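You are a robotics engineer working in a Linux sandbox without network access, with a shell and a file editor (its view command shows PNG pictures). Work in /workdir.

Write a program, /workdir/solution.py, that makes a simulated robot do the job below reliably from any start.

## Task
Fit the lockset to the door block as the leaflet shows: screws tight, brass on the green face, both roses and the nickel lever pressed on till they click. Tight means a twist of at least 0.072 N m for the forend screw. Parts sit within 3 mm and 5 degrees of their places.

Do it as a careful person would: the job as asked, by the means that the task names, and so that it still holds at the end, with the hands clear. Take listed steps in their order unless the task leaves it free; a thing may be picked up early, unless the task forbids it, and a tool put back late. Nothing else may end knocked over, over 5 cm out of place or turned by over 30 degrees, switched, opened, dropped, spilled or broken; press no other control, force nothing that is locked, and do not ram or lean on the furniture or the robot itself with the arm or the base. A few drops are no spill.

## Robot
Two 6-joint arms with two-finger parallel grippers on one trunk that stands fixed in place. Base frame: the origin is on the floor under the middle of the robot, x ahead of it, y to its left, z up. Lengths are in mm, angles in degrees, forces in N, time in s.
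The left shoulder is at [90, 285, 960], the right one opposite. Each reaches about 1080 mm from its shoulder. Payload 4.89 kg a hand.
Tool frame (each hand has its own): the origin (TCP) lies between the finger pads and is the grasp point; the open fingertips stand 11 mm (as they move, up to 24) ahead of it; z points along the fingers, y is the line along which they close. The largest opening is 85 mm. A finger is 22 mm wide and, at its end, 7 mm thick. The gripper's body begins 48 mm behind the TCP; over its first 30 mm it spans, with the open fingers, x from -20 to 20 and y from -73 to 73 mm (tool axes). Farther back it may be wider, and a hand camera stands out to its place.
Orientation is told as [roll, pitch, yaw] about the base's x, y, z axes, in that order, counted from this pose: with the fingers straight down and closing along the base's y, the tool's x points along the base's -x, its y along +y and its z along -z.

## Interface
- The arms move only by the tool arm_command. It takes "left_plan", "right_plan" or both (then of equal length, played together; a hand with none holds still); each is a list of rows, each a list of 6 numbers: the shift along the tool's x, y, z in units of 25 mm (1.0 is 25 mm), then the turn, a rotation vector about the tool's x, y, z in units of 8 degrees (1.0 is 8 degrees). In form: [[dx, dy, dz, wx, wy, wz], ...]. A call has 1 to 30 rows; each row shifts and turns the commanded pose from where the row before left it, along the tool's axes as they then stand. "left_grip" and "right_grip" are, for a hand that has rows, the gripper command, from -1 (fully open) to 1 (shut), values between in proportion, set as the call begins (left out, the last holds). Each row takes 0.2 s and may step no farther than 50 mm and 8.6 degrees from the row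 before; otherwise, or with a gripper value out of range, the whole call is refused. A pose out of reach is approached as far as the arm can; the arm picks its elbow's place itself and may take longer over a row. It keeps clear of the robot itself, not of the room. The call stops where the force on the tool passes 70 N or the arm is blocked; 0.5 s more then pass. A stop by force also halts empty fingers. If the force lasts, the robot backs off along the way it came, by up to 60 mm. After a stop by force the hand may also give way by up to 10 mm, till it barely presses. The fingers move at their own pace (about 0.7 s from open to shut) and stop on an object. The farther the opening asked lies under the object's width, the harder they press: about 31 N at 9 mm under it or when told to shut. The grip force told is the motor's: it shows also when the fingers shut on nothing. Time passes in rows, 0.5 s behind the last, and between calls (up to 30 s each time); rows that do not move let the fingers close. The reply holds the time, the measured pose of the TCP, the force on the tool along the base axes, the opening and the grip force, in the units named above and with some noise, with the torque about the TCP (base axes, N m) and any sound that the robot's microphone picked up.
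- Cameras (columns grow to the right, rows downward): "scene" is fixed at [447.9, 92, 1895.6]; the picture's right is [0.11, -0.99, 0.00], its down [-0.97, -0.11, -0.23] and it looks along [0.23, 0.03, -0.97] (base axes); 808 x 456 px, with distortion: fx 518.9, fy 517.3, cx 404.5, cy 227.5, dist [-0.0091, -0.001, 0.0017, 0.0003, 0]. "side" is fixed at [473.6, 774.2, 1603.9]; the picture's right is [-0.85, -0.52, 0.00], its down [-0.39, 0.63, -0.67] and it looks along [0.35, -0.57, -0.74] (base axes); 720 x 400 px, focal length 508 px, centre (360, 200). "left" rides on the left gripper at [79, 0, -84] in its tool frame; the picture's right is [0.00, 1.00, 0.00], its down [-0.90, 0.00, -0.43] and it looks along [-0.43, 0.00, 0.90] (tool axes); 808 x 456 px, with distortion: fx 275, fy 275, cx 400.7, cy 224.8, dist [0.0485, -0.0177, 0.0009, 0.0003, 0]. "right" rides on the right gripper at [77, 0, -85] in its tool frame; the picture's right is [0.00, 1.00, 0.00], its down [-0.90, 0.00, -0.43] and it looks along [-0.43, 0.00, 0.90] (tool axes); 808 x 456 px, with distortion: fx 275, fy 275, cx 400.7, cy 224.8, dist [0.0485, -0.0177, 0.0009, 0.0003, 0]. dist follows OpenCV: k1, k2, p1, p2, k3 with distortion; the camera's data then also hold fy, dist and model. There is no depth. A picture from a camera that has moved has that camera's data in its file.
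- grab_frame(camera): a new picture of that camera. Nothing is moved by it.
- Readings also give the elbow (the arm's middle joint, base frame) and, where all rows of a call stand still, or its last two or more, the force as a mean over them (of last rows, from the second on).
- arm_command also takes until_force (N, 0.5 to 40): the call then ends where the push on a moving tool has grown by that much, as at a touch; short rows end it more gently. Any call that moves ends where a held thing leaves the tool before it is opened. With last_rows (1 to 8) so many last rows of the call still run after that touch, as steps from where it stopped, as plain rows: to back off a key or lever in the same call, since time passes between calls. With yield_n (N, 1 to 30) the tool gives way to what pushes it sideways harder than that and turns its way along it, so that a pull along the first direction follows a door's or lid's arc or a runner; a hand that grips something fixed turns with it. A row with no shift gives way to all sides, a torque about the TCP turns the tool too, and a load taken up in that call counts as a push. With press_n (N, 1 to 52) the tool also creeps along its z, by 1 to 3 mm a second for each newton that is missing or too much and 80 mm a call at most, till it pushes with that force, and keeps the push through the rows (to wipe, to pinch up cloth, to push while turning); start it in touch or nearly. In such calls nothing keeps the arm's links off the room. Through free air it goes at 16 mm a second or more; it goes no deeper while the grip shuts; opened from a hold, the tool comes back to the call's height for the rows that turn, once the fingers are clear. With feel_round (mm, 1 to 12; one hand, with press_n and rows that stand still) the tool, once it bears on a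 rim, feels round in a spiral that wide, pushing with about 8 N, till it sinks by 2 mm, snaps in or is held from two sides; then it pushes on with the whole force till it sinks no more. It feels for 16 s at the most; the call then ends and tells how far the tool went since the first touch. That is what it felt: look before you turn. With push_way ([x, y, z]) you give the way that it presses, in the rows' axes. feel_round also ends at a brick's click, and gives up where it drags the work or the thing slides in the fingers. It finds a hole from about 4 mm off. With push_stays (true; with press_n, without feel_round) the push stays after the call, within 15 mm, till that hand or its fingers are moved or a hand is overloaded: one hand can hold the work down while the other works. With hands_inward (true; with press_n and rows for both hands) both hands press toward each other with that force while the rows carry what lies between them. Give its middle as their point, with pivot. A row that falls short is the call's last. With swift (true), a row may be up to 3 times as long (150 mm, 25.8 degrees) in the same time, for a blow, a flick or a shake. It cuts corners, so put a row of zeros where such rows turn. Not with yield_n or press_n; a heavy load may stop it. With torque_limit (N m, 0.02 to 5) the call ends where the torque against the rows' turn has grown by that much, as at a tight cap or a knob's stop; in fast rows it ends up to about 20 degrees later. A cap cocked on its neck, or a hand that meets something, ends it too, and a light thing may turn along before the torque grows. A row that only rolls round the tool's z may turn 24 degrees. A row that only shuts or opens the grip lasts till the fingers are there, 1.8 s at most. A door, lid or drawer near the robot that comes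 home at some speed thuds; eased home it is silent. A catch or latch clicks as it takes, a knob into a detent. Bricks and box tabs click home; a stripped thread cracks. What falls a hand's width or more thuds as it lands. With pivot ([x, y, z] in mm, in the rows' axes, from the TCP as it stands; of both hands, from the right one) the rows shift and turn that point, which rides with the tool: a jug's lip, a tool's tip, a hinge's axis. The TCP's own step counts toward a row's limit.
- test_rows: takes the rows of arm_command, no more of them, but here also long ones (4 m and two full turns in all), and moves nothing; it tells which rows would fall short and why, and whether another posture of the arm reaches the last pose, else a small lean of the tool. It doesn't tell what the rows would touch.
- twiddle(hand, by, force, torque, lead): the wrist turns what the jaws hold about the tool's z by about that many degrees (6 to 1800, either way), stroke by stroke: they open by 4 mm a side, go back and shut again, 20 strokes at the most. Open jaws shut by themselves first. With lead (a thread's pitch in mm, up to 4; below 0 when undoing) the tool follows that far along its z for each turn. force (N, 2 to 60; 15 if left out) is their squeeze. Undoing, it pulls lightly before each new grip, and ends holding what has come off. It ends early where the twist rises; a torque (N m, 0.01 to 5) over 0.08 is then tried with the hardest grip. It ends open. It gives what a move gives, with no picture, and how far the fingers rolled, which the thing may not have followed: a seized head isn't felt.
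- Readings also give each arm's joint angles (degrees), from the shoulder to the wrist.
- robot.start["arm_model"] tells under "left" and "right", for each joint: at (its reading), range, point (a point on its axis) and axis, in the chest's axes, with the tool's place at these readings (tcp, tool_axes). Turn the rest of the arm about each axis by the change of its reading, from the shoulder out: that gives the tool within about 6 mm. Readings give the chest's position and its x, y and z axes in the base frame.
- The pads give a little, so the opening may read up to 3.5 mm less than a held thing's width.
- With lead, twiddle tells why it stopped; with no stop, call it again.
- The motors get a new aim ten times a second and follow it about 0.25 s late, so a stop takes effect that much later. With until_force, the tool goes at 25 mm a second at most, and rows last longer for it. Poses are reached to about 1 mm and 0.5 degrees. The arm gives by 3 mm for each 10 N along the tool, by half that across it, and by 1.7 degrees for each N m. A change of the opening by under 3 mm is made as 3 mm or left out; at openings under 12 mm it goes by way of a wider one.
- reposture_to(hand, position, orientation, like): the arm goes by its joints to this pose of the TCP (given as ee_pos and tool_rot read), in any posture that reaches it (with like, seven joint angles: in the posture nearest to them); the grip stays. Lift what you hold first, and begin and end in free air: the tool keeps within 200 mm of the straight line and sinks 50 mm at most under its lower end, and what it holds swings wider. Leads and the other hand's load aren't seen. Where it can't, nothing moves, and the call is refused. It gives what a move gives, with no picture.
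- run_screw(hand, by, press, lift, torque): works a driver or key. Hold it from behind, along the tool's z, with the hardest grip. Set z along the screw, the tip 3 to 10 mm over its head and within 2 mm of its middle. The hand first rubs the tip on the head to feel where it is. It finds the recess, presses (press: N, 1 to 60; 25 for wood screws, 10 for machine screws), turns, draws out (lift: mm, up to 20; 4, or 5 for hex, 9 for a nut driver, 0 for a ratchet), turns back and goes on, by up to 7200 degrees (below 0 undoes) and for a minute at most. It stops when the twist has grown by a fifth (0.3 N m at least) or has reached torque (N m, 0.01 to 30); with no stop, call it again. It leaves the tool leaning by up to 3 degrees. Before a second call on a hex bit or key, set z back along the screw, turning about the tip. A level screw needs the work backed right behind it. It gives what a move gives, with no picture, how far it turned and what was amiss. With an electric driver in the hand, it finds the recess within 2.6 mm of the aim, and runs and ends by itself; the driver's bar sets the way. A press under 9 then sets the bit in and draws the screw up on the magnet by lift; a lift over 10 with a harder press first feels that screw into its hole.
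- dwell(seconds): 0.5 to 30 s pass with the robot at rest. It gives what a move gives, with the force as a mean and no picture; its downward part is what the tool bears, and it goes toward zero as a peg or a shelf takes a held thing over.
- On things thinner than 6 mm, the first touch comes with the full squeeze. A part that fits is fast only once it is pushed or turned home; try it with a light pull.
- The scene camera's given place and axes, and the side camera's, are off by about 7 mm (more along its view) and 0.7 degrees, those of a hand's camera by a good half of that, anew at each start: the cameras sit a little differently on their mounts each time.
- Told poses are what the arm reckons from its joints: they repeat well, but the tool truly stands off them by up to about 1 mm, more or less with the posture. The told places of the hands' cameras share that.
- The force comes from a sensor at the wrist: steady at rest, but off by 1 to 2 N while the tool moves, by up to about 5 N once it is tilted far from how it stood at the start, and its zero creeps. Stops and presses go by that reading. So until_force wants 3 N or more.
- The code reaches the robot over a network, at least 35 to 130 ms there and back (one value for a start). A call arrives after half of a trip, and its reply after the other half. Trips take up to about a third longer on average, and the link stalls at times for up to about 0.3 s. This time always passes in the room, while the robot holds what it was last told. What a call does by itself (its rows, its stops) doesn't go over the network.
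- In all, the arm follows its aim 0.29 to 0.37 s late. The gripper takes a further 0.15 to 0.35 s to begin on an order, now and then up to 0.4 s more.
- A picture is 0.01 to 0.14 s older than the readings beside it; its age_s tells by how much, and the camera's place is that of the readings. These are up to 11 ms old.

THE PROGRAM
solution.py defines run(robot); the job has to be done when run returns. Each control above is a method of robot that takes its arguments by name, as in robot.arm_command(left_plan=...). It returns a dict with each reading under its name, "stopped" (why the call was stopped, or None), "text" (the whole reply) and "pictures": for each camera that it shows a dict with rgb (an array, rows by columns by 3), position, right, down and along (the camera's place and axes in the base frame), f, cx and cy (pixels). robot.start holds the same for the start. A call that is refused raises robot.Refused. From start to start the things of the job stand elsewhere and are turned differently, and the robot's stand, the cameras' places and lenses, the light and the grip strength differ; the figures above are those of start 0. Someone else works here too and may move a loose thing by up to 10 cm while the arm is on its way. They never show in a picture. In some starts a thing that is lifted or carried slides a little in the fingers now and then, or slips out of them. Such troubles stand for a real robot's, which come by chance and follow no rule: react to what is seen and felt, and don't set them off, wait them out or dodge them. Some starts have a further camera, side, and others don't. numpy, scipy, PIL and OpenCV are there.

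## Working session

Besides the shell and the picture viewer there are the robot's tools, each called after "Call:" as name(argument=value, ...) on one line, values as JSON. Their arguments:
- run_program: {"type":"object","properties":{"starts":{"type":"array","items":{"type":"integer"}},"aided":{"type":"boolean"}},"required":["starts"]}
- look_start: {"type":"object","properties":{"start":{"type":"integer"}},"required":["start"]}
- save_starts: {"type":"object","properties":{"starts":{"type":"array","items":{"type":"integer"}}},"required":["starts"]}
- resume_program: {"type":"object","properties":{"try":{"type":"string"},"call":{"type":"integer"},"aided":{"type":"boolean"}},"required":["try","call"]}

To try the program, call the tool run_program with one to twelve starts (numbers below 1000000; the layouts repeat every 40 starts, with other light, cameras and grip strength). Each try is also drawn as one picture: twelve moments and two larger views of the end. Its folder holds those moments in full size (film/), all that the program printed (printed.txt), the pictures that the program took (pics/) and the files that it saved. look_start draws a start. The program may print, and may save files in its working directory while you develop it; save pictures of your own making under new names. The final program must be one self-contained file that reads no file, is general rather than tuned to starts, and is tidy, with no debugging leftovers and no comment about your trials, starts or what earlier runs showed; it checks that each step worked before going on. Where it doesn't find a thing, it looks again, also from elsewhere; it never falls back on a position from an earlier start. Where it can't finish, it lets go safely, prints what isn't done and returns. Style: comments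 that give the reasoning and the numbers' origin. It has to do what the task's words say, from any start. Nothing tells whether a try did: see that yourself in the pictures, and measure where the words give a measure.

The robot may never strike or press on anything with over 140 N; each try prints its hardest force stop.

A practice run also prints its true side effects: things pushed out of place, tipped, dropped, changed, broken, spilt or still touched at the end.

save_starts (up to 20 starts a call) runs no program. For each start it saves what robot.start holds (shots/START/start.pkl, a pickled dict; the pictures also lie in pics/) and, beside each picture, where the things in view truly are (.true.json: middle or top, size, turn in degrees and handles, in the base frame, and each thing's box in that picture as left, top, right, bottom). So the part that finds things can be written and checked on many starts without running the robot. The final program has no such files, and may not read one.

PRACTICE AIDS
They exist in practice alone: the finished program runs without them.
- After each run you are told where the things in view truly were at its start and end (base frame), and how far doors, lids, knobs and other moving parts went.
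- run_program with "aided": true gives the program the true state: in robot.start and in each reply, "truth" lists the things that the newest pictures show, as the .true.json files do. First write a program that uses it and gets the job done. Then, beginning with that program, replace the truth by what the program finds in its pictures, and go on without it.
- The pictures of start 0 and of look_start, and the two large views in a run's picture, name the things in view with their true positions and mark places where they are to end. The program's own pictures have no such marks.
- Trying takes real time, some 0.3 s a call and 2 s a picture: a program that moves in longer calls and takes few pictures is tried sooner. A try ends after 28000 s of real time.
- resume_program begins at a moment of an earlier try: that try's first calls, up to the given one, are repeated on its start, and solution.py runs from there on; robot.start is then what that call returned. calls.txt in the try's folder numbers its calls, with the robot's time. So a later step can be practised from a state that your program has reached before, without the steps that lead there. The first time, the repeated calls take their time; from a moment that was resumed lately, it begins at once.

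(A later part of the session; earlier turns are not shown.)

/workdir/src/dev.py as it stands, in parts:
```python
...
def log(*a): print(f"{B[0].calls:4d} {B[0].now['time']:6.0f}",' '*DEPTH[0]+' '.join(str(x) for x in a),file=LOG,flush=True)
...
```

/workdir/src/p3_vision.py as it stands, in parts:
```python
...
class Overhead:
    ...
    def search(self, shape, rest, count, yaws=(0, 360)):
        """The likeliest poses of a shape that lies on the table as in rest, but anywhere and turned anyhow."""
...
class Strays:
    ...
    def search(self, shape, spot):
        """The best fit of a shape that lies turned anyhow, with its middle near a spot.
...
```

```bash
cd /workdir && ls runs/091_start206/pics/*.png | xargs -n1 basename | tr '\n' ' ' | cut -c700-; echo; awk '$1>=835' runs/091_start206/calls.txt | awk '{printf "%s:%s:%s ", $1,$2,substr($4,1,1)}'; echo; cat runs/091_start206/pics/991_*.json; echo; W=260 ./lg 092_start201 0 2000 | grep -m1 -B6 -A1 "hardest"
```

```text
right.png 151_left.png 446_left.png 449_right.png 459_left.png 460_right.png 471_left.png 745_right.png 752_left.png 753_right.png 762_right.png 764_right.png 767_right.png 775_left.png 776_right.png 785_right.png 788_left.png 791_left.png 798_right.png 799_left.png 816_left.png 818_left.png 820_left.png 823_left.png 833_left.png 836_left.png 842_left.png 845_left.png 846_right.png 855_left.png 856_right.png 859_right.png 868_right.png 871_left.png 875_right.png 882_right.png 884_right.png 886_right.png 889_right.png 892_left.png 894_left.png 898_right.png 900_right.png 903_left.png 906_right.png 908_right.png 910_right.png 912_right.png 914_right.png 916_right.png 919_left.png 923_right.png 925_right.png 928_left.png 930_left.png 932_left.png 934_left.png 939_right.png 945_right.png 949_right.png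 950_left.png 957_right.png 959_right.png 960_left.png 968_right.png 970_right.png 971_left.png 978_right.png 980_right.png 981_left.png 990_right.png 992_right.png 993_left.png 

835:1850.4:g 836:1855.1:a 837:1855.2:g 838:1860.7:a 839:1865.0:a 840:1865.1:g 841:1870.6:a 842:1873.6:a 843:1873.7:g 844:1878.0:a 845:1878.1:g 846:1890.3:a 847:1890.4:g 848:1895.9:a 849:1896.0:g 850:1900.0:a 851:1900.1:g 852:1906.6:a 853:1906.7:g 854:1912.9:a 855:1917.1:a 856:1917.2:g 857:1921.5:a 858:1925.2:a 859:1925.3:g 860:1930.2:a 861:1930.2:g 862:1945.5:a 863:1950.7:a 864:1950.8:g 865:1955.1:a 866:1955.2:g 867:1961.7:a 868:1961.8:g 869:1968.2:a 870:1968.3:g 871:1976.2:a 872:1977.2:a 873:1978.9:a 874:1983.7:a 875:1983.8:g 876:1985.4:a 877:1987.9:a 878:1989.3:a 879:1991.0:a 880:1994.1:a 881:1994.2:g 882:1996.4:a 883:2003.7:a 884:2005.2:a 885:2005.3:g 886:2005.5:g 887:2007.0:a 888:2009.3:a 889:2010.8:a 890:2012.4:a 891:2013.9:a 892:2017.6:a 893:2017.7:g 894:2021.2:a 895:2021.3:g 896:2021.5:g 897:2023.0:a 898:2025.5:a 899:2027.1:a 900:2028.6:a 901:2030.0:a 902:2031.8:a 903:2031.9:g 904:2037.8:a 905:2037.9:g 906:2038.1:g 907:2039.7:a 908:2042.2:a 909:2043.8:a 910:2045.3:a 911:2046.9:a 912:2050.7:a 913:2050.8:g 914:2056.5:a 915:2056.6:g 916:2056.7:g 917:2058.2:a 918:2060.7:a 919:2062.1:a 920:2063.6:a 921:2065.0:a 922:2072.4:a 923:2073.3:a 924:2075.1:a 925:2075.2:g 926:2080.6:a 927:2080.7:g 928:2080.8:g 929:2082.3:a 930:2084.7:a 931:2086.2:a 932:2087.8:a 933:2089.3:a 934:2092.7:a 935:2092.7:g 936:2095.3:a 937:2095.4:g 938:2095.6:g 939:2097.1:a 940:2099.4:a 941:2100.8:a 942:2102.3:a 943:2103.8:a 944:2111.0:a 945:2113.7:a 946:2113.8:g 947:2121.2:a 948:2122.3:a 949:2122.4:g 950:2122.6:g 951:2124.1:a 952:2126.6:a 953:2128.2:a 954:2129.7:a 955:2131.3:a 956:2134.7:a 957:2134.8:g 958:2139.5:a 959:2139.6:g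 960:2139.7:g 961:2141.2:a 962:2143.6:a 963:2145.3:a 964:2146.9:a 965:2148.4:a 966:2155.6:a 967:2158.3:a 968:2158.4:g 969:2164.5:a 970:2164.6:g 971:2164.7:g 972:2166.2:a 973:2168.8:a 974:2170.3:a 975:2171.8:a 976:2173.4:a 977:2179.8:a 978:2179.9:g 979:2183.2:a 980:2183.2:g 981:2183.4:g 982:2184.9:a 983:2187.4:a 984:2188.8:a 985:2190.1:a 986:2191.7:a 987:2199.1:a 988:2205.4:a 989:2209.6:a 990:2215.4:a 991:2215.6:g 992:2221.2:a 

 385 830 gauge c23 [pic32l pic33r] 0.70 n70 step [1.3 0.3 0.9 0.6 -0.7 -0. ] rel [0.6 0.3 34.3 0.6 -0.8 -0. ] E[0.4 -1.2 1.1]
 390 842 push near screw [701.5 -122. 904.1] 4 = 10.0
 392 844 > tighten near screw
 398 858 * r [702. -121.7 932. ] F [0.3, 0.9, 2.6] T 0.03 op 0.0 TOUCH
 399 859 feel_head 4.72 top 908.22
 402 864 * r [701.9 -121.7 923.8] F [-0.1, 0.8, 2.3] T 0.04 op 14.0 TOUCH
 403 866 * r [702. -121.2 923.8] F [-1.6, 1.0, 5.0] T 0.04 op 14.0 stops so far: 1, the hardest at 70 N | the force on the tool passed its limit at 70 N (the readings are from after the stop); the commanded pose is now the measured one
 404 867 * r [701.8 -121.2 926.7] F [0.2, 0.8, 0.7] T 0.03 op 14.0 stops so far: 1, the hardest at 70 Ncat: 'runs/091_start206/pics/991_*.json': No such file or directory
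```

```bash
cd /workdir && cat > tmp/mont.py <<'E'
import sys,cv2,numpy as np,glob
d=sys.argv[1]; ims=[]
for n in sys.argv[2:]:
    f=glob.glob(f'/workdir/runs/{d}/pics/{n}_*.png')[0]; im=cv2.resize(cv2.imread(f),(646,365)); cv2.putText(im,f.split('/')[-1],(5,20),0,0.6,(0,255,255),2); ims.append(im)
while len(ims)%2: ims.append(ims[0]*0)
cv2.imwrite('/workdir/tmp/a.png',np.vstack([np.hstack(ims[i:i+2]) for i in range(0,len(ims),2)]))
E
python tmp/mont.py 091_start206 939 945 949 950 957 959 960 993
```

```text
(no output)
```

View /workdir/tmp/a.png

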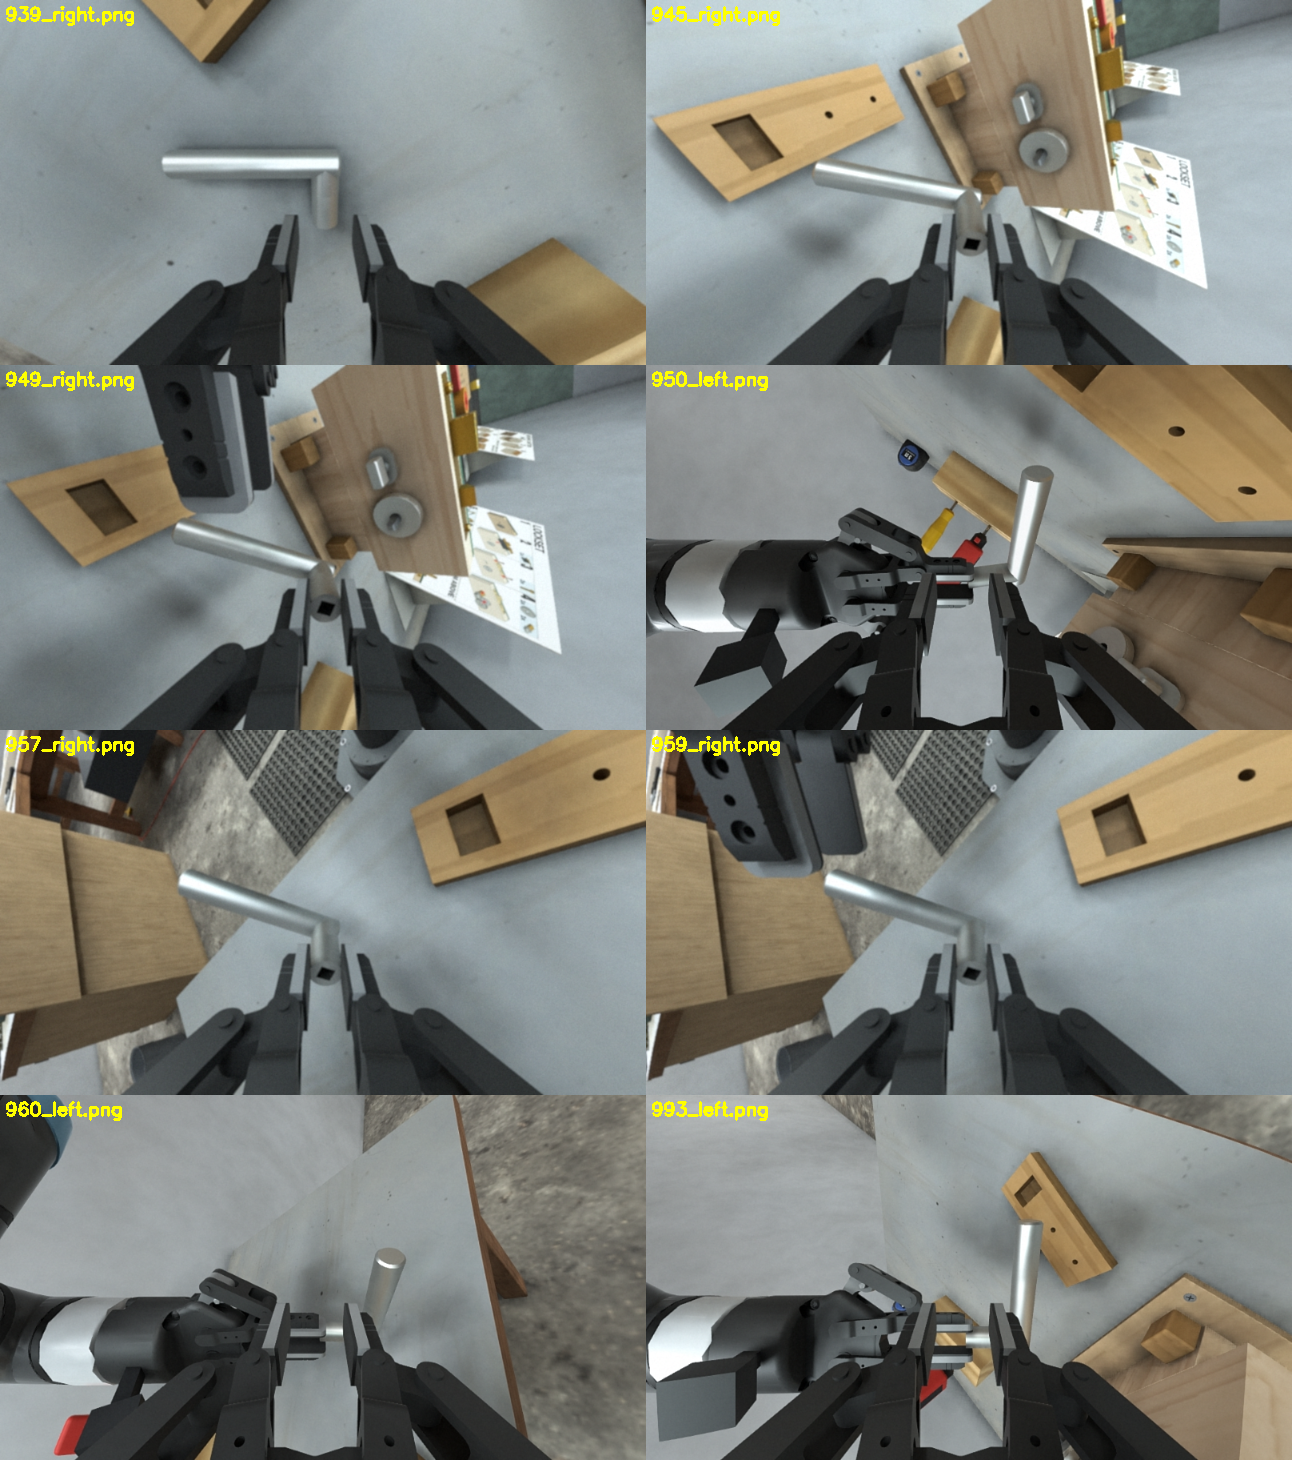

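```bash
cd /workdir && cat > tmp/g1.py <<'E'
import re,glob,collections,numpy as np
R=collections.defaultdict(list)
for f in sorted(glob.glob('/workdir/runs/0[6-9][0-9]_*/log.txt')):
    cur=None
    for l in open(f):
        m=re.search(r'> (take|hand_over) (.*?) (left|right) G\((w\d+) z(\[.*?\]) (f\d)\)',l)
        if m and m[1]=='take': cur=(m[2].split()[-1],m[4],m[6],m[5]); continue
        g=re.search(r'gauge c\d+ \[.*?\] ([\d.]+) n(\d+) step \[(.*?)\]',l)
        if g and cur:
            st=np.array([float(x) for x in g[3].split()]); R[cur[:3]].append((float(g[1]),np.linalg.norm(st[3:]),np.linalg.norm(st[:3]),f.split('/')[-2],cur[3])); cur=None
        if 'SLIP' in l and cur: R[cur[:3]].append((-1,-1,-1,f.split('/')[-2],cur[3])); cur=None
for k,v in sorted(R.items()):
    a=np.array([x[:3] for x in v]); ok=a[a[:,0]>=0]
    print(k,len(v),'slips',(a[:,0]<0).sum(),'share p5/50 %.2f %.2f'%tuple(np.percentile(ok[:,0],[5,50])) if len(ok) else '', 'ang 50/90/max',np.percentile(ok[:,1],[50,90,100]).round(0) if len(ok) else '')
for k,v in sorted(R.items()):
    if k[0]=='lever' and k[1]=='w18' and k[2]=='f0':
        for x in v: print(k,np.round(x[:3],2),x[3:])
E
python tmp/g1.py; cat runs/091_start206/pics/949_right.json
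```

```text
('cylinder', 'w10', 'f1') 6 slips 1 share p5/50 0.72 0.74 ang 50/90/max [2. 2. 2.]
('cylinder', 'w28', 'f1') 136 slips 9 share p5/50 0.67 0.70 ang 50/90/max [ 1.  3. 10.]
('cylinder', 'w29', 'f0') 1 slips 0 share p5/50 0.86 0.86 ang 50/90/max [1. 1. 1.]
('cylinder', 'w30', 'f0') 6 slips 1 share p5/50 0.64 0.70 ang 50/90/max [1. 1. 1.]
('lever', 'w18', 'f0') 139 slips 2 share p5/50 0.74 0.83 ang 50/90/max [1. 2. 8.]
('lever', 'w19', 'f0') 159 slips 8 share p5/50 0.65 0.77 ang 50/90/max [ 1.  3. 21.]
('lock', 'w10', 'f1') 134 slips 3 share p5/50 0.68 0.72 ang 50/90/max [1. 1. 5.]
('lock', 'w78', 'f0') 3 slips 0 share p5/50 0.69 0.75 ang 50/90/max [2. 3. 3.]
('rose', 'w52', 'f0') 14 slips 11 share p5/50 0.79 0.81 ang 50/90/max [1. 1. 1.]
('rose', 'w52', 'f1') 287 slips 21 share p5/50 0.76 0.81 ang 50/90/max [0. 1. 6.]
('screw', 'w4', 'f0') 1 slips 1  ang 50/90/max 
('screw', 'w9', 'f0') 2 slips 2  ang 50/90/max 
('screw', 'w9', 'f1') 275 slips 5 share p5/50 0.68 0.76 ang 50/90/max [1. 2. 6.]
('lever', 'w18', 'f0') [0.84 0.81 0.64] ('061_start23', '[0.0, -1.0, 0.0]')
('lever', 'w18', 'f0') [0.85 0.46 0.97] ('061_start29', '[0.0, 1.0, 0.0]')
('lever', 'w18', 'f0') [0.82 1.   1.04] ('061_start29', '[0.0, -1.0, 0.0]')
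('lever', 'w18', 'f0') [0.84 1.07 0.88] ('065_start23', '[0.0, -1.0, 0.0]')
('lever', 'w18', 'f0') [0.85 0.73 0.98] ('065_start29', '[0.0, 1.0, 0.0]')
('lever', 'w18', 'f0') [0.81 1.1  1.9 ] ('065_start29', '[0.0, -1.0, 0.0]')
('lever', 'w18', 'f0') [0.82 0.77 0.94] ('067_start10', '[0.0, -1.0, 0.0]')
('lever', 'w18', 'f0') [0.85 0.78 0.54] ('067_start11', '[0.0, -1.0, 0.0]')
('lever', 'w18', 'f0') [0.84 0.7  1.47] ('067_start13', '[0.0, -1.0, 0.0]')
('lever', 'w18', 'f0') [0.8  1.18 1.58] ('067_start6', '[0.0, -1.0, 0.0]')
('lever', 'w18', 'f0') [0.84 0.33 0.77] ('067_start9', '[0.0, 1.0, 0.0]')
('lever', 'w18', 'f0') [0.8  1.12 1.34] ('068_start15', '[0.0, 1.0, 0.0]')
('lever', 'w18', 'f0') [0.82 0.66 0.51] ('068_start17', '[0.0, -1.0, 0.0]')
('lever', 'w18', 'f0') [0.79 2.48 1.82] ('068_start18', '[0.0, 1.0, 0.0]')
('lever', 'w18', 'f0') [0.82 0.82 1.17] ('068_start19', '[0.0, 1.0, 0.0]')
('lever', 'w18', 'f0') [0.86 0.77 1.29] ('068_start20', '[0.0, 1.0, 0.0]')
('lever', 'w18', 'f0') [0.86 0.46 1.44] ('068_start21', '[0.0, -1.0, 0.0]')
('lever', 'w18', 'f0') [0.86 0.2  1.49] ('069_start24', '[0.0, 1.0, 0.0]')
('lever', 'w18', 'f0') [0.81 3.38 1.64] ('069_start27', '[0.0, -1.0, 0.0]')
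('lever', 'w18', 'f0') [0.79 1.08 1.85] ('069_start27', '[0.0, -1.0, 0.0]')
('lever', 'w18', 'f0') [0.83 0.61 1.8 ] ('069_start28', '[0.0, 1.0, 0.0]')
('lever', 'w18', 'f0') [0.87 2.65 1.79] ('069_start30', '[0.0, 1.0, 0.0]')
('lever', 'w18', 'f0') [0.84 0.3  0.14] ('069_start31', '[0.0, 1.0, 0.0]')
('lever', 'w18', 'f0') [0.82 0.41 0.88] ('069_start32', '[0.0, 1.0, 0.0]')
('lever', 'w18', 'f0') [0.86 0.33 1.34] ('069_start34', '[0.0, 1.0, 0.0]')
('lever', 'w18', 'f0') [0.84 0.6  1.42] ('071_start35', '[0.0, 1.0, 0.0]')
('lever', 'w18', 'f0') [0.86 0.22 0.46] ('071_start37', '[0.0, 1.0, 0.0]')
('lever', 'w18', 'f0') [0.84 0.71 1.53] ('071_start37', '[0.0, -1.0, 0.0]')
('lever', 'w18', 'f0') [0.74 1.3  1.54] ('071_start38', '[0.0, 1.0, 0.0]')
('lever', 'w18', 'f0') [0.85 0.62 0.47] ('071_start39', '[0.0, -1.0, 0.0]')
('lever', 'w18', 'f0') [0.82 0.54 0.7 ] ('071_start7', '[0.0, -1.0, 0.0]')
('lever', 'w18', 'f0') [0.85 0.41 1.53] ('071_start8', '[0.0, 1.0, 0.0]')
('lever', 'w18', 'f0') [0.81 2.1  1.24] ('071_start8', '[0.0, -1.0, 0.0]')
('lever', 'w18', 'f0') [0.83 0.75 1.4 ] ('077_start0', '[0.0, 1.0, 0.0]')
('lever', 'w18', 'f0') [0.84 1.58 0.45] ('077_start1', '[0.0, -1.0, 0.0]')
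('lever', 'w18', 'f0') [0.83 1.29 1.36] ('077_start12', '[0.0, -1.0, 0.0]')
('lever', 'w18', 'f0') [0.83 1.27 0.94] ('077_start14', '[0.0, -1.0, 0.0]')
('lever', 'w18', 'f0') [0.67 1.45 1.99] ('077_start18', '[0.0, 1.0, 0.0]')
('lever', 'w18', 'f0') [0.87 0.42 1.27] ('077_start34', '[0.0, 1.0, 0.0]')
('lever', 'w18', 'f0') [0.83 0.46 1.03] ('077_start39', '[0.0, -1.0, 0.0]')
('lever', 'w18', 'f0') [0.71 0.61 1.42] ('077_start4', '[0.0, 1.0, 0.0]')
('lever', 'w18', 'f0') [0.8  0.64 1.03] ('077_start4', '[0.0, -1.0, 0.0]')
('lever', 'w18', 'f0') [0.84 1.85 1.6 ] ('077_start8', '[0.0, 1.0, 0.0]')
('lever', 'w18', 'f0') [0.8  0.93 0.62] ('077_start8', '[0.0, -1.0, 0.0]')
('lever', 'w18', 'f0') [0.77 1.08 0.93] ('078_start100', '[0.0, 1.0, 0.0]')
('lever', 'w18', 'f0') [0.69 2.43 1.02] ('078_start100', '[0.0, 0.87, 0.5]')
('lever', 'w18', 'f0') [0.84 0.68 1.22] ('078_start101', '[0.0, -1.0, 0.0]')
('lever', 'w18', 'f0') [0.85 0.49 0.41] ('078_start103', '[0.0, -1.0, 0.0]')
('lever', 'w18', 'f0') [0.85 0.24 1.05] ('078_start104', '[0.0, 1.0, 0.0]')
('lever', 'w18', 'f0') [0.66 7.54 4.6 ] ('078_start105', '[0.0, 1.0, 0.0]')
('lever', 'w18', 'f0') [0.82 1.14 1.91] ('078_start106', '[0.0, -1.0, 0.0]')
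('lever', 'w18', 'f0') [0.86 1.07 1.17] ('078_start107', '[0.0, -1.0, 0.0]')
('lever', 'w18', 'f0') [0.84 0.71 0.93] ('078_start109', '[0.0, 1.0, 0.0]')
('lever', 'w18', 'f0') [0.82 0.73 1.56] ('078_start109', '[0.0, -1.0, 0.0]')
('lever', 'w18', 'f0') [0.86 0.24 1.05] ('078_start110', '[0.0, 1.0, 0.0]')
('lever', 'w18', 'f0') [0.85 0.24 1.07] ('078_start111', '[0.0, 1.0, 0.0]')
('lever', 'w18', 'f0') [0.85 0.62 1.65] ('079_start104', '[0.0, 1.0, 0.0]')
('lever', 'w18', 'f0') [0.76 1.08 1.22] ('079_start104', '[0.0, 1.0, 0.0]')
('lever', 'w18', 'f0') [0.87 0.51 1.6 ] ('079_start110', '[0.0, 1.0, 0.0]')
('lever', 'w18', 'f0') [0.81 0.41 0.94] ('079_start112', '[0.0, 1.0, 0.0]')
('lever', 'w18', 'f0') [0.85 1.11 1.5 ] ('079_start113', '[0.0, -1.0, 0.0]')
('lever', 'w18', 'f0') [0.83 0.57 0.91] ('079_start114', '[0.0, 1.0, 0.0]')
('lever', 'w18', 'f0') [0.73 1.03 1.91] ('079_start115', '[0.0, 1.0, 0.0]')
('lever', 'w18', 'f0') [0.81 3.1  1.58] ('079_start116', '[0.0, -1.0, 0.0]')
('lever', 'w18', 'f0') [0.85 0.54 1.39] ('079_start117', '[0.0, 1.0, 0.0]')
('lever', 'w18', 'f0') [0.87 0.81 1.22] ('079_start117', '[0.0, -1.0, 0.0]')
('lever', 'w18', 'f0') [0.87 0.33 1.35] ('079_start118', '[0.0, 1.0, 0.0]')
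('lever', 'w18', 'f0') [0.85 1.45 1.07] ('079_start119', '[0.0, -1.0, 0.0]')
('lever', 'w18', 'f0') [0.83 1.15 1.73] ('081_start106', '[0.0, -1.0, 0.0]')
('lever', 'w18', 'f0') [0.82 1.3  1.27] ('081_start106', '[0.0, 1.0, 0.0]')
('lever', 'w18', 'f0') [0.84 0.87 1.5 ] ('082_start121', '[0.0, -1.0, 0.0]')
('lever', 'w18', 'f0') [0.81 1.39 2.19] ('082_start122', '[0.0, 1.0, 0.0]')
('lever', 'w18', 'f0') [0.84 0.59 1.68] ('082_start124', '[0.0, 1.0, 0.0]')
('lever', 'w18', 'f0') [0.78 0.85 1.1 ] ('082_start124', '[0.0, -1.0, 0.0]')
('lever', 'w18', 'f0') [0.82 0.85 0.46] ('082_start126', '[0.0, -1.0, 0.0]')
('lever', 'w18', 'f0') [0.85 0.58 0.67] ('082_start127', '[0.0, -1.0, 0.0]')
('lever', 'w18', 'f0') [0.81 0.65 1.61] ('082_start127', '[0.0, 1.0, 0.0]')
('lever', 'w18', 'f0') [0.79 0.46 2.82] ('082_start128', '[0.0, 1.0, 0.0]')
('lever', 'w18', 'f0') [0.81 0.95 0.95] ('082_start128', '[0.0, -1.0, 0.0]')
('lever', 'w18', 'f0') [0.85 0.54 1.44] ('082_start129', '[0.0, 1.0, 0.0]')
('lever', 'w18', 'f0') [0.89 0.35 0.68] ('083_start120', '[0.0, 1.0, 0.0]')
('lever', 'w18', 'f0') [0.83 1.07 0.87] ('084_start130', '[0.0, -1.0, 0.0]')
('lever', 'w18', 'f0') [0.83 1.02 1.39] ('084_start131', '[0.0, -1.0, 0.0]')
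('lever', 'w18', 'f0') [0.77 1.36 0.54] ('084_start132', '[0.0, -1.0, 0.0]')
('lever', 'w18', 'f0') [0.81 1.21 1.61] ('084_start133', '[0.0, -1.0, 0.0]')
('lever', 'w18', 'f0') [0.82 0.59 0.85] ('084_start134', '[0.0, -1.0, 0.0]')
('lever', 'w18', 'f0') [0.78 0.22 1.35] ('084_start135', '[0.0, 1.0, 0.0]')
('lever', 'w18', 'f0') [0.84 1.28 1.91] ('084_start136', '[0.0, -1.0, 0.0]')
('lever', 'w18', 'f0') [-1 -1 -1] ('084_start137', '[0.0, -1.0, 0.0]')
('lever', 'w18', 'f0') [0.83 0.71 0.94] ('084_start137', '[0.0, -1.0, 0.0]')
('lever', 'w18', 'f0') [0.82 0.61 1.06] ('084_start138', '[0.0, 1.0, 0.0]')
('lever', 'w18', 'f0') [0.84 0.4  1.48] ('084_start139', '[0.0, 1.0, 0.0]')
('lever', 'w18', 'f0') [0.84 0.99 1.42] ('085_start140', '[0.0, 1.0, 0.0]')
('lever', 'w18', 'f0') [0.73 2.6  2.46] ('085_start141', '[0.0, 0.87, -0.5]')
('lever', 'w18', 'f0') [0.8  1.7  0.99] ('085_start143', '[0.0, -1.0, 0.0]')
('lever', 'w18', 'f0') [0.85 0.93 1.23] ('085_start144', '[0.0, 1.0, 0.0]')
('lever', 'w18', 'f0') [0.83 0.58 1.27] ('085_start145', '[0.0, 1.0, 0.0]')
('lever', 'w18', 'f0') [0.82 1.17 1.  ] ('085_start146', '[0.0, -1.0, 0.0]')
('lever', 'w18', 'f0') [0.82 1.06 0.81] ('085_start147', '[0.0, -1.0, 0.0]')
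('lever', 'w18', 'f0') [0.88 0.2  0.73] ('085_start148', '[0.0, 1.0, 0.0]')
('lever', 'w18', 'f0') [0.8  0.85 0.84] ('085_start149', '[0.0, -1.0, 0.0]')
('lever', 'w18', 'f0') [0.82 0.73 1.44] ('087_start149', '[0.0, -1.0, 0.0]')
('lever', 'w18', 'f0') [0.84 1.93 1.26] ('088_start150', '[0.0, 1.0, 0.0]')
('lever', 'w18', 'f0') [0.86 0.24 0.7 ] ('088_start151', '[0.0, 1.0, 0.0]')
('lever', 'w18', 'f0') [0.82 1.12 1.49] ('088_start152', '[0.0, 1.0, 0.0]')
('lever', 'w18', 'f0') [0.86 1.49 0.86] ('088_start153', '[0.0, -1.0, 0.0]')
('lever', 'w18', 'f0') [-1 -1 -1] ('088_start153', '[0.0, 1.0, 0.0]')
('lever', 'w18', 'f0') [0.79 1.18 0.57] ('088_start153', '[0.0, 1.0, 0.0]')
('lever', 'w18', 'f0') [0.81 0.64 1.24] ('088_start154', '[0.0, 1.0, 0.0]')
('lever', 'w18', 'f0') [0.84 0.55 1.74] ('088_start155', '[0.0, 1.0, 0.0]')
('lever', 'w18', 'f0') [0.85 0.99 0.94] ('088_start156', '[0.0, -1.0, 0.0]')
('lever', 'w18', 'f0') [0.87 1.12 1.4 ] ('088_start157', '[0.0, 1.0, 0.0]')
('lever', 'w18', 'f0') [0.78 0.97 0.93] ('088_start157', '[0.0, -1.0, 0.0]')
('lever', 'w18', 'f0') [0.85 0.54 1.  ] ('088_start158', '[0.0, 1.0, 0.0]')
('lever', 'w18', 'f0') [0.81 0.73 1.94] ('088_start159', '[0.0, -1.0, 0.0]')
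('lever', 'w18', 'f0') [0.81 0.65 1.28] ('089_start160', '[0.0, 1.0, 0.0]')
('lever', 'w18', 'f0') [0.83 0.55 1.35] ('089_start161', '[0.0, -1.0, 0.0]')
('lever', 'w18', 'f0') [0.8  2.25 0.75] ('089_start161', '[0.0, -1.0, 0.0]')
('lever', 'w18', 'f0') [0.88 2.56 1.73] ('089_start162', '[0.0, 1.0, 0.0]')
('lever', 'w18', 'f0') [0.78 0.79 1.96] ('089_start162', '[0.0, -0.87, -0.5]')
('lever', 'w18', 'f0') [0.81 0.73 2.67] ('089_start164', '[0.0, 1.0, 0.0]')
('lever', 'w18', 'f0') [0.79 0.97 1.58] ('089_start164', '[0.0, -1.0, 0.0]')
('lever', 'w18', 'f0') [0.84 1.22 1.21] ('089_start166', '[0.0, -1.0, 0.0]')
('lever', 'w18', 'f0') [0.84 0.57 1.1 ] ('089_start167', '[0.0, -1.0, 0.0]')
('lever', 'w18', 'f0') [0.8  0.85 0.81] ('089_start168', '[0.0, 1.0, 0.0]')
('lever', 'w18', 'f0') [0.79 0.88 1.73] ('089_start168', '[0.0, -1.0, 0.0]')
('lever', 'w18', 'f0') [0.89 0.65 1.12] ('089_start169', '[0.0, 1.0, 0.0]')
('lever', 'w18', 'f0') [0.81 1.31 0.6 ] ('090_start170', '[0.0, -1.0, 0.0]')
('lever', 'w18', 'f0') [0.85 1.44 1.12] ('090_start171', '[0.0, -1.0, 0.0]')
('lever', 'w18', 'f0') [0.7  3.14 0.37] ('090_start172', '[0.0, -1.0, 0.0]')
('lever', 'w18', 'f0') [0.81 0.87 1.45] ('090_start173', '[0.0, -1.0, 0.0]')
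('lever', 'w18', 'f0') [0.8  1.93 1.07] ('090_start174', '[0.0, -1.0, 0.0]')
('lever', 'w18', 'f0') [0.81 0.22 0.67] ('090_start175', '[0.0, 1.0, 0.0]')
('lever', 'w18', 'f0') [0.83 0.85 1.72] ('090_start176', '[0.0, -1.0, 0.0]')
('lever', 'w18', 'f0') [0.83 0.94 0.94] ('090_start177', '[0.0, -1.0, 0.0]')
('lever', 'w18', 'f0') [0.86 2.82 0.46] ('090_start178', '[0.0, 1.0, 0.0]')
('lever', 'w18', 'f0') [0.87 0.7  1.12] ('090_start179', '[0.0, 1.0, 0.0]')
('lever', 'w18', 'f0') [0.83 0.81 1.75] ('092_start201', '[0.0, -1.0, 0.0]')
('lever', 'w18', 'f0') [0.78 0.98 1.14] ('092_start206', '[0.0, -1.0, 0.0]')
{"position": [688.7, -221.5, 952.4], "right": [0.3946, 0.5388, 0.7443], "down": [0.8161, -0.5777, -0.0145], "along": [0.4222, 0.6132, -0.6677], "f": 275.0, "cx": 400.7, "cy": 224.8, "fy": 275.0, "dist": [0.0485, -0.0177, 0.0009, 0.0003, 0], "model": "radial", "age_s": 0.082}
```

```bash
cd /workdir && sed -n 1,260p src/p3_vision.py
```

```text
# ---------------------------------------------------------------------------
# Seeing.  Polished metal takes any colour from its surroundings, so things are
# known by their outlines: first roughly, in pictures redrawn as seen from
# straight above, then exactly, by laying the solids' edges on the picture's.
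# ---------------------------------------------------------------------------

FAINT = 1.0   # an edge this steep (Lab units a pixel; about three times the grain) counts half


class Picture:
    """A hand camera's picture, freed of distortion, and what of the robot stands in it."""

    def __init__(self, hand, shot, robot_solids):
        self.hand, self.robot_solids = hand, robot_solids
        self.told = self.pose = frame(shot["position"], shot["along"], shot["right"])
        self.lens = np.array([[shot["f"], 0, shot["cx"]], [0, shot.get("fy", shot["f"]), shot["cy"]], [0, 0, 1]])
        self.size = np.array(shot["rgb"].shape[1::-1])
        maps = cv2.initUndistortRectifyMap(self.lens, np.array(shot.get("dist", [0.0] * 5)), None, self.lens,
                                           tuple(self.size), cv2.CV_32FC1)
        rgb = cv2.remap(shot["rgb"], *maps, cv2.INTER_CUBIC, borderMode=cv2.BORDER_REPLICATE)
        self.lab = cv2.GaussianBlur(cv2.cvtColor(np.float32(rgb / 255), cv2.COLOR_RGB2Lab), (0, 0), 0.6)
        self.glare = min(5 * float((rgb.min(2) > 248).mean()), 1.0)  # 1 where a fifth of it is plain white

    def project(self, points):
        """Pixels of points in the base frame, and whether they fall well inside the picture."""
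        local = carry(inv(self.pose), points)
        pixels = (local @ self.lens.T)[:, :2] / np.maximum(local[:, 2:], 1.0)
        return pixels, (local[:, 2] > 20) & (pixels > 12).all(1) & (pixels < self.size - 12).all(1)

    def sample(self, pixels):
        """The Lab colours at a table of pixels."""
        return cv2.remap(self.lab, np.float32(pixels), None, cv2.INTER_LINEAR, borderMode=cv2.BORDER_REPLICATE)

    def lines(self, shape, pose, others):
        """Points, some 4 pixels apart, on those lines of a shape that are in sight; and their directions."""
        eye = self.pose[:3, 3]
        spacing = 2 ** (round(2 * math.log2(np.linalg.norm(pose[:3, 3] - eye) / 70)) / 2)
        points, ways = visible(shape, pose, eye, spacing)
        keep = self.project(points)[1]
        keep[keep] = ~hidden(points[keep], eye, others + self.robot_solids)
        return points[keep], ways[keep]

    def uncovered(self, solids):
        """A mask of the pixels that show neither the robot nor these solids."""
        mask = np.zeros(self.size[::-1], np.float32)
        mask[8:-8, 12:-12] = 1
        for solid in self.robot_solids + solids:
            local = carry(inv(self.pose), outline(solid, self.pose[:3, 3], 8.0, ends=True)[0])
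            local = local[local[:, 2] > 15]
            if len(local) > 2:
                hull = cv2.convexHull(np.int32((local @ self.lens.T)[:, :2] / local[:, 2:]))
                cv2.fillConvexPoly(mask, hull, 0)
        return cv2.erode(mask, np.ones((5, 5)))


@functools.cache
def section(width, length, corner, spacing, ends):
    """Points round a rounded rectangle, and the outline's direction there."""
    def shares(stretch):
        count = max(round(stretch / spacing), 2 * (stretch > 0))
        return np.linspace(0, 1, count + 1) if ends else (np.arange(count) + 0.5) / max(count, 1)

    centres = CORNERS * (np.array([width, length]) / 2 - corner)
    points, angles = [], []
    for k in range(4):
        here, there = centres[k], centres[(k + 1) % 4]
        bend, side = shares(corner * math.pi / 2), shares(np.linalg.norm(there - here))
        points += [np.tile(here, (len(bend), 1)), here + side[:, None] * (there - here)]
        angles += [k + bend, np.full(len(side), k + 1)]
    angles = np.concatenate(angles) * math.pi / 2
    out = np.c_[np.cos(angles), np.sin(angles)]
    return np.concatenate(points) + corner * out, np.c_[-out[:, 1], out[:, 0]]


def outline(solid, eye, spacing, ends=False):
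    """Points on a solid's edges, and where its sides turn away from the eye; and the lines' directions."""
    width, length, height = solid.size
    ring, ways = section(width, length, solid.corner, spacing, ends)
    levels = {-height / 2, height / 2}
    points = [np.c_[ring, np.full(len(ring), z)] for z in levels]
    ways = [np.c_[ways, np.zeros(len(ring))]] * len(levels)
    count, eye = round(height / spacing), carry(inv(solid.pose), eye)[:2]
    for signs in CORNERS if count else []:
        centre = signs * (solid.size[:2] / 2 - solid.corner)
        places, distance = [centre], np.linalg.norm(eye - centre)
        if solid.corner:
            angles = (math.atan2(*(eye - centre)[::-1])
                      + np.array([-1, 1]) * math.acos(solid.corner / max(distance, solid.corner)))
            places = [centre + solid.corner * out for out in np.c_[np.cos(angles), np.sin(angles)]
                      if (out * signs > 0).all()]
        for place in places:
            points.append(np.c_[np.tile(place, (count, 1)), ((np.arange(count) + 0.5) / count - 0.5) * height])
            ways.append(np.tile(Z, (count, 1)))
    return carry(solid.pose, np.concatenate(points)), np.concatenate(ways) @ solid.pose[:3, :3].T


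def hidden(points, eye, solids):
    """Which points the solids hide from the eye.  Each solid is taken as a prism of 16 sides."""
    angles = np.arange(16) * math.pi / 8
    normals = np.r_[np.c_[np.cos(angles), np.sin(angles), np.zeros(16)], [Z, -Z]]
    out = np.zeros(len(points), bool)
    rays = unit(points - eye)
    for solid in solids:
        to, radius = solid.pose[:3, 3] - eye, np.linalg.norm(solid.size) / 2
        toward = rays @ to > (math.sqrt(to @ to - radius ** 2) if to @ to >= radius ** 2 else -math.inf)
        near = np.flatnonzero(~out & toward)   # only the rays through the ball round the solid need be tested
        if len(near):
            limits = np.abs(normals) @ (solid.size / 2 - solid.corner * (X + Y)) - 0.12
            limits[:16] += 0.98 * solid.corner
            back = inv(solid.pose)
            a, b = carry(back, points[near]) @ normals.T - limits, carry(back, eye) @ normals.T - limits
            crossing = a / np.where(a == b, 1e-9, a - b)
            enter = np.where(a > 0, np.where(b > 0, 2, crossing), 0).max(1)
            out[near] = enter < np.where(b > 0, crossing, 1).min(1, where=a <= 0, initial=1)
    return out


def visible(shape, pose, eye, spacing):
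    """Points on those lines of a shape that it does not hide itself, and their directions."""
    solids = shape.at(pose)
    lines = [(*outline(s, eye, spacing), 0 * Z) for s in solids]
    for mark in (m.at(pose) for m in shape.marks):
        if unit(eye - mark.pose[:3, 3]) @ mark.pose[:3, 2] > 0.25:
            lines.append((*outline(mark, eye, spacing), 4 * mark.pose[:3, 2]))  # it may lie in a recess
    keep = ~hidden(np.concatenate([points + lift for points, _, lift in lines]), eye, solids)
    return [np.concatenate([line[k] for line in lines])[keep] for k in (0, 1)]


class Edges:
    """The edges that pictures show across the lines of a shape at a supposed pose."""

    def __init__(self, shape, pose, pictures, others, axes, spread, most):
        """A step of the pose is counted in these axes, in units of spread.

        Edges are sought as far off as such steps reach, but most pixels at the most.
        """
        offsets = np.arange(-most - 1, most + 2.0)
        slopes, steepness = [], []
        for picture in pictures:
            points, ways = picture.lines(shape, pose, others)
            if not len(points):
                continue
            pixels = picture.project(points)[0]
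            along = unit(picture.project(points + 0.1 * ways)[0] - pixels)
            across = np.c_[-along[:, 1], along[:, 0]]
            colours = np.mean([picture.sample((pixels + k * along)[:, None] + offsets[:, None] * across[:, None])
                               for k in (-1.2, 0, 1.2)], 0)
            steepness.append(np.linalg.norm(np.gradient(colours, axis=1), axis=2))
            local = carry(inv(picture.pose), points)
            pull = np.c_[across, -(across * local[:, :2]).sum(1) / local[:, 2]] * picture.lens[0, 0] / local[:, 2:]
            pull = pull @ picture.pose[:3, :3].T @ axes[:3, :3]
            slopes.append(np.c_[pull, np.cross(carry(inv(axes), points), pull) * math.pi / 180] * spread)
        self.slopes = np.concatenate(slopes or [np.zeros((0, 6))])   # pixels across the line for each step
        steepness = np.concatenate(steepness or [np.zeros((0, len(offsets)))])
        before, peak, after = steepness[:, :-2], steepness[:, 1:-1], steepness[:, 2:]
        self.strength = np.where((peak > before) & (peak >= after), peak ** 2 / (peak ** 2 + FAINT ** 2), 0)
        self.at = offsets[1:-1] + np.clip((before - after) / 2 / np.minimum(before + after - 2 * peak, -1e-6), -1, 1)

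    def nearness(self, step, blur):
        off = self.at - (self.slopes @ step)[:, None]
        return self.strength * np.exp(-0.5 * (off / blur) ** 2), off

    def best_step(self, so_far, scale):
        """The step that lays the most lines on edges: drawn by lot, ever nearer round the best ones."""
        rng, most = np.random.default_rng(0), self.at.shape[1] // 2
        some = rng.permutation(len(self.at))[:500]
        steps = np.r_[np.zeros((1, 6)), rng.normal(0, scale, (1500, 6))]
        reach = np.median(np.linalg.norm(self.slopes, axis=1)) * scale
        for share in (0.3, 0.15, 0.07, 0.03):
            blur = max(reach * share * 0.7, 0.8)
            table = np.zeros((len(some), 2 * most + 3), np.float32)
            for k in range(-math.ceil(2 * blur), math.ceil(2 * blur) + 1):
                moved = cv2.warpAffine(np.float32(self.strength[some]), np.float32([[1, 0, k + 1], [0, 1, 0]]),
                                       table.shape[::-1])
                np.maximum(table, moved * math.exp(-0.5 * (k / blur) ** 2), out=table)
            columns = np.clip(np.rint(steps @ self.slopes[some].T).astype(int) + most + 1, 0, 2 * most + 2)
            worth = (table[np.arange(len(some)), columns].mean(1) * min(len(self.at), 150) / 2
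                     - 0.5 * ((so_far + steps) ** 2).sum(1))
            best = steps[np.argsort(-worth)[:20]]
            steps = np.r_[best, np.repeat(best, 30, 0) + rng.normal(0, scale * share, (600, 6))]
        return best[0]

    def settle(self, so_far, step):
        """Least squares from a good step on.  Returns the step, and how firmly the edges hold it."""
        for blur in (1.5, 1.2, 1.0, 0.8, 0.8, 0.8):
            weights, off = self.nearness(step, blur)
            weights /= weights.sum(1, keepdims=True) + 0.25
            firmness = self.slopes.T * weights.sum(1) @ self.slopes
            step = step + np.linalg.solve(firmness + np.eye(6), self.slopes.T @ (weights * off).sum(1) - so_far - step)
        return step, firmness


Fit = collections.namedtuple("Fit", "pose share count doubt")


def fit(shape, pose, pictures, spread, others=(), axes=None):
    """Lay a shape's lines on the pictures' edges.

    spread tells how far it may be from pose: along and about the given axes, or else its own.
    The result tells the share of its lines' points that lie on an edge, their count, and
    the covariance that is left.
    """
    axes = pose if axes is None else axes
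    spread, total, start = np.array(spread, float), np.zeros(6), inv(axes) @ pose
    for scale, most in ((1.0, 30), (0.3, 10), (0, 5)):
        edges = Edges(shape, pose, pictures, list(others), axes @ shift(total[:3] * spread[:3]), spread, most)
        if len(edges.at) < 8:
            return Fit(pose, 0.0, 0, np.diag(spread ** 2))
        step, firmness = edges.settle(total, edges.best_step(total, scale) if scale else np.zeros(6))
        total += step
        pose = axes @ pose_of(total * spread) @ start
    return Fit(pose, edges.nearness(step, 1.0)[0].max(1).mean(), len(edges.at),
               np.linalg.inv(firmness + np.eye(6)) * np.outer(spread, spread))


def sharpness(height, squared_distance):
    """What a view of a level surface is worth: a near and steep one the most."""
    return (height ** 2 / squared_distance) ** 1.5 * np.minimum(400 ** 2 / squared_distance, 2)


class Overhead:
    """Pictures redrawn as seen from straight above, and blended, for a patch of the table."""

    def __init__(self, pictures, corner, size, others, cell=2.0):
        """The patch begins at the pose corner and spans size along that pose's x and y."""
        self.views = [(picture, picture.uncovered(list(others))) for picture in pictures]
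        self.corner, self.cell, self.cells = corner, cell, tuple(int(length / cell) for length in size)

    def blend(self, height, measure):
        """The mean of measure(colours) over the pictures, for the plane this high above the table."""
        plane = self.corner @ shift(0, 0, height)
        total, weights = 0, 0.01
        for picture, uncovered in self.views:
            local = inv(picture.pose) @ plane
            warp = picture.lens @ local[:3, [0, 1, 3]] * [self.cell, self.cell, 1]
            colours, free = (cv2.warpPerspective(layer, warp, self.cells, flags=cv2.INTER_LINEAR | cv2.WARP_INVERSE_MAP)
                             for layer in (picture.lab, uncovered))
            x, y = np.meshgrid(*[np.arange(count, dtype=np.float32) for count in self.cells], sparse=True)
            eye = np.float32(inv(local)[:3, 3])
            squared = (x * self.cell - eye[0]) ** 2 + (y * self.cell - eye[1]) ** 2 + eye[2] ** 2
            ahead = warp[2, 0] * x + warp[2, 1] * y + warp[2, 2] > 0
            weight = (free > 0.99) * ahead * sharpness(eye[2], squared) * (1 - 0.9 * picture.glare)
            total, weights = total + measure(colours) * weight[..., None], weights + weight
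        return np.float32(total / weights[..., None])

    @staticmethod
    def grain(colours):
        """How plainly each pixel lies on an edge, as a vector at twice the edge's angle."""
        colours = cv2.GaussianBlur(colours, (0, 0), 0.7)
        x, y = (cv2.Sobel(colours, -1, *order, scale=1 / 8) for order in ((1, 0), (0, 1)))
        xx, yy, xy = (cv2.transform(a * b, np.ones((1, 3))) for a, b in ((x, x), (y, y), (x, y)))
        return np.dstack([yy - xx, -2 * xy]) / (xx + yy + (1.5 * FAINT) ** 2)[..., None]

    def peaks(self, worth, count):
        """Rows and columns of the highest separate peaks."""
        rows, columns = np.nonzero((worth == maximum_filter(worth, round(24 / self.cell))) & (worth > 0))
        best = np.argsort(-worth[rows, columns])[:count]
        return zip(rows[best], columns[best])
```

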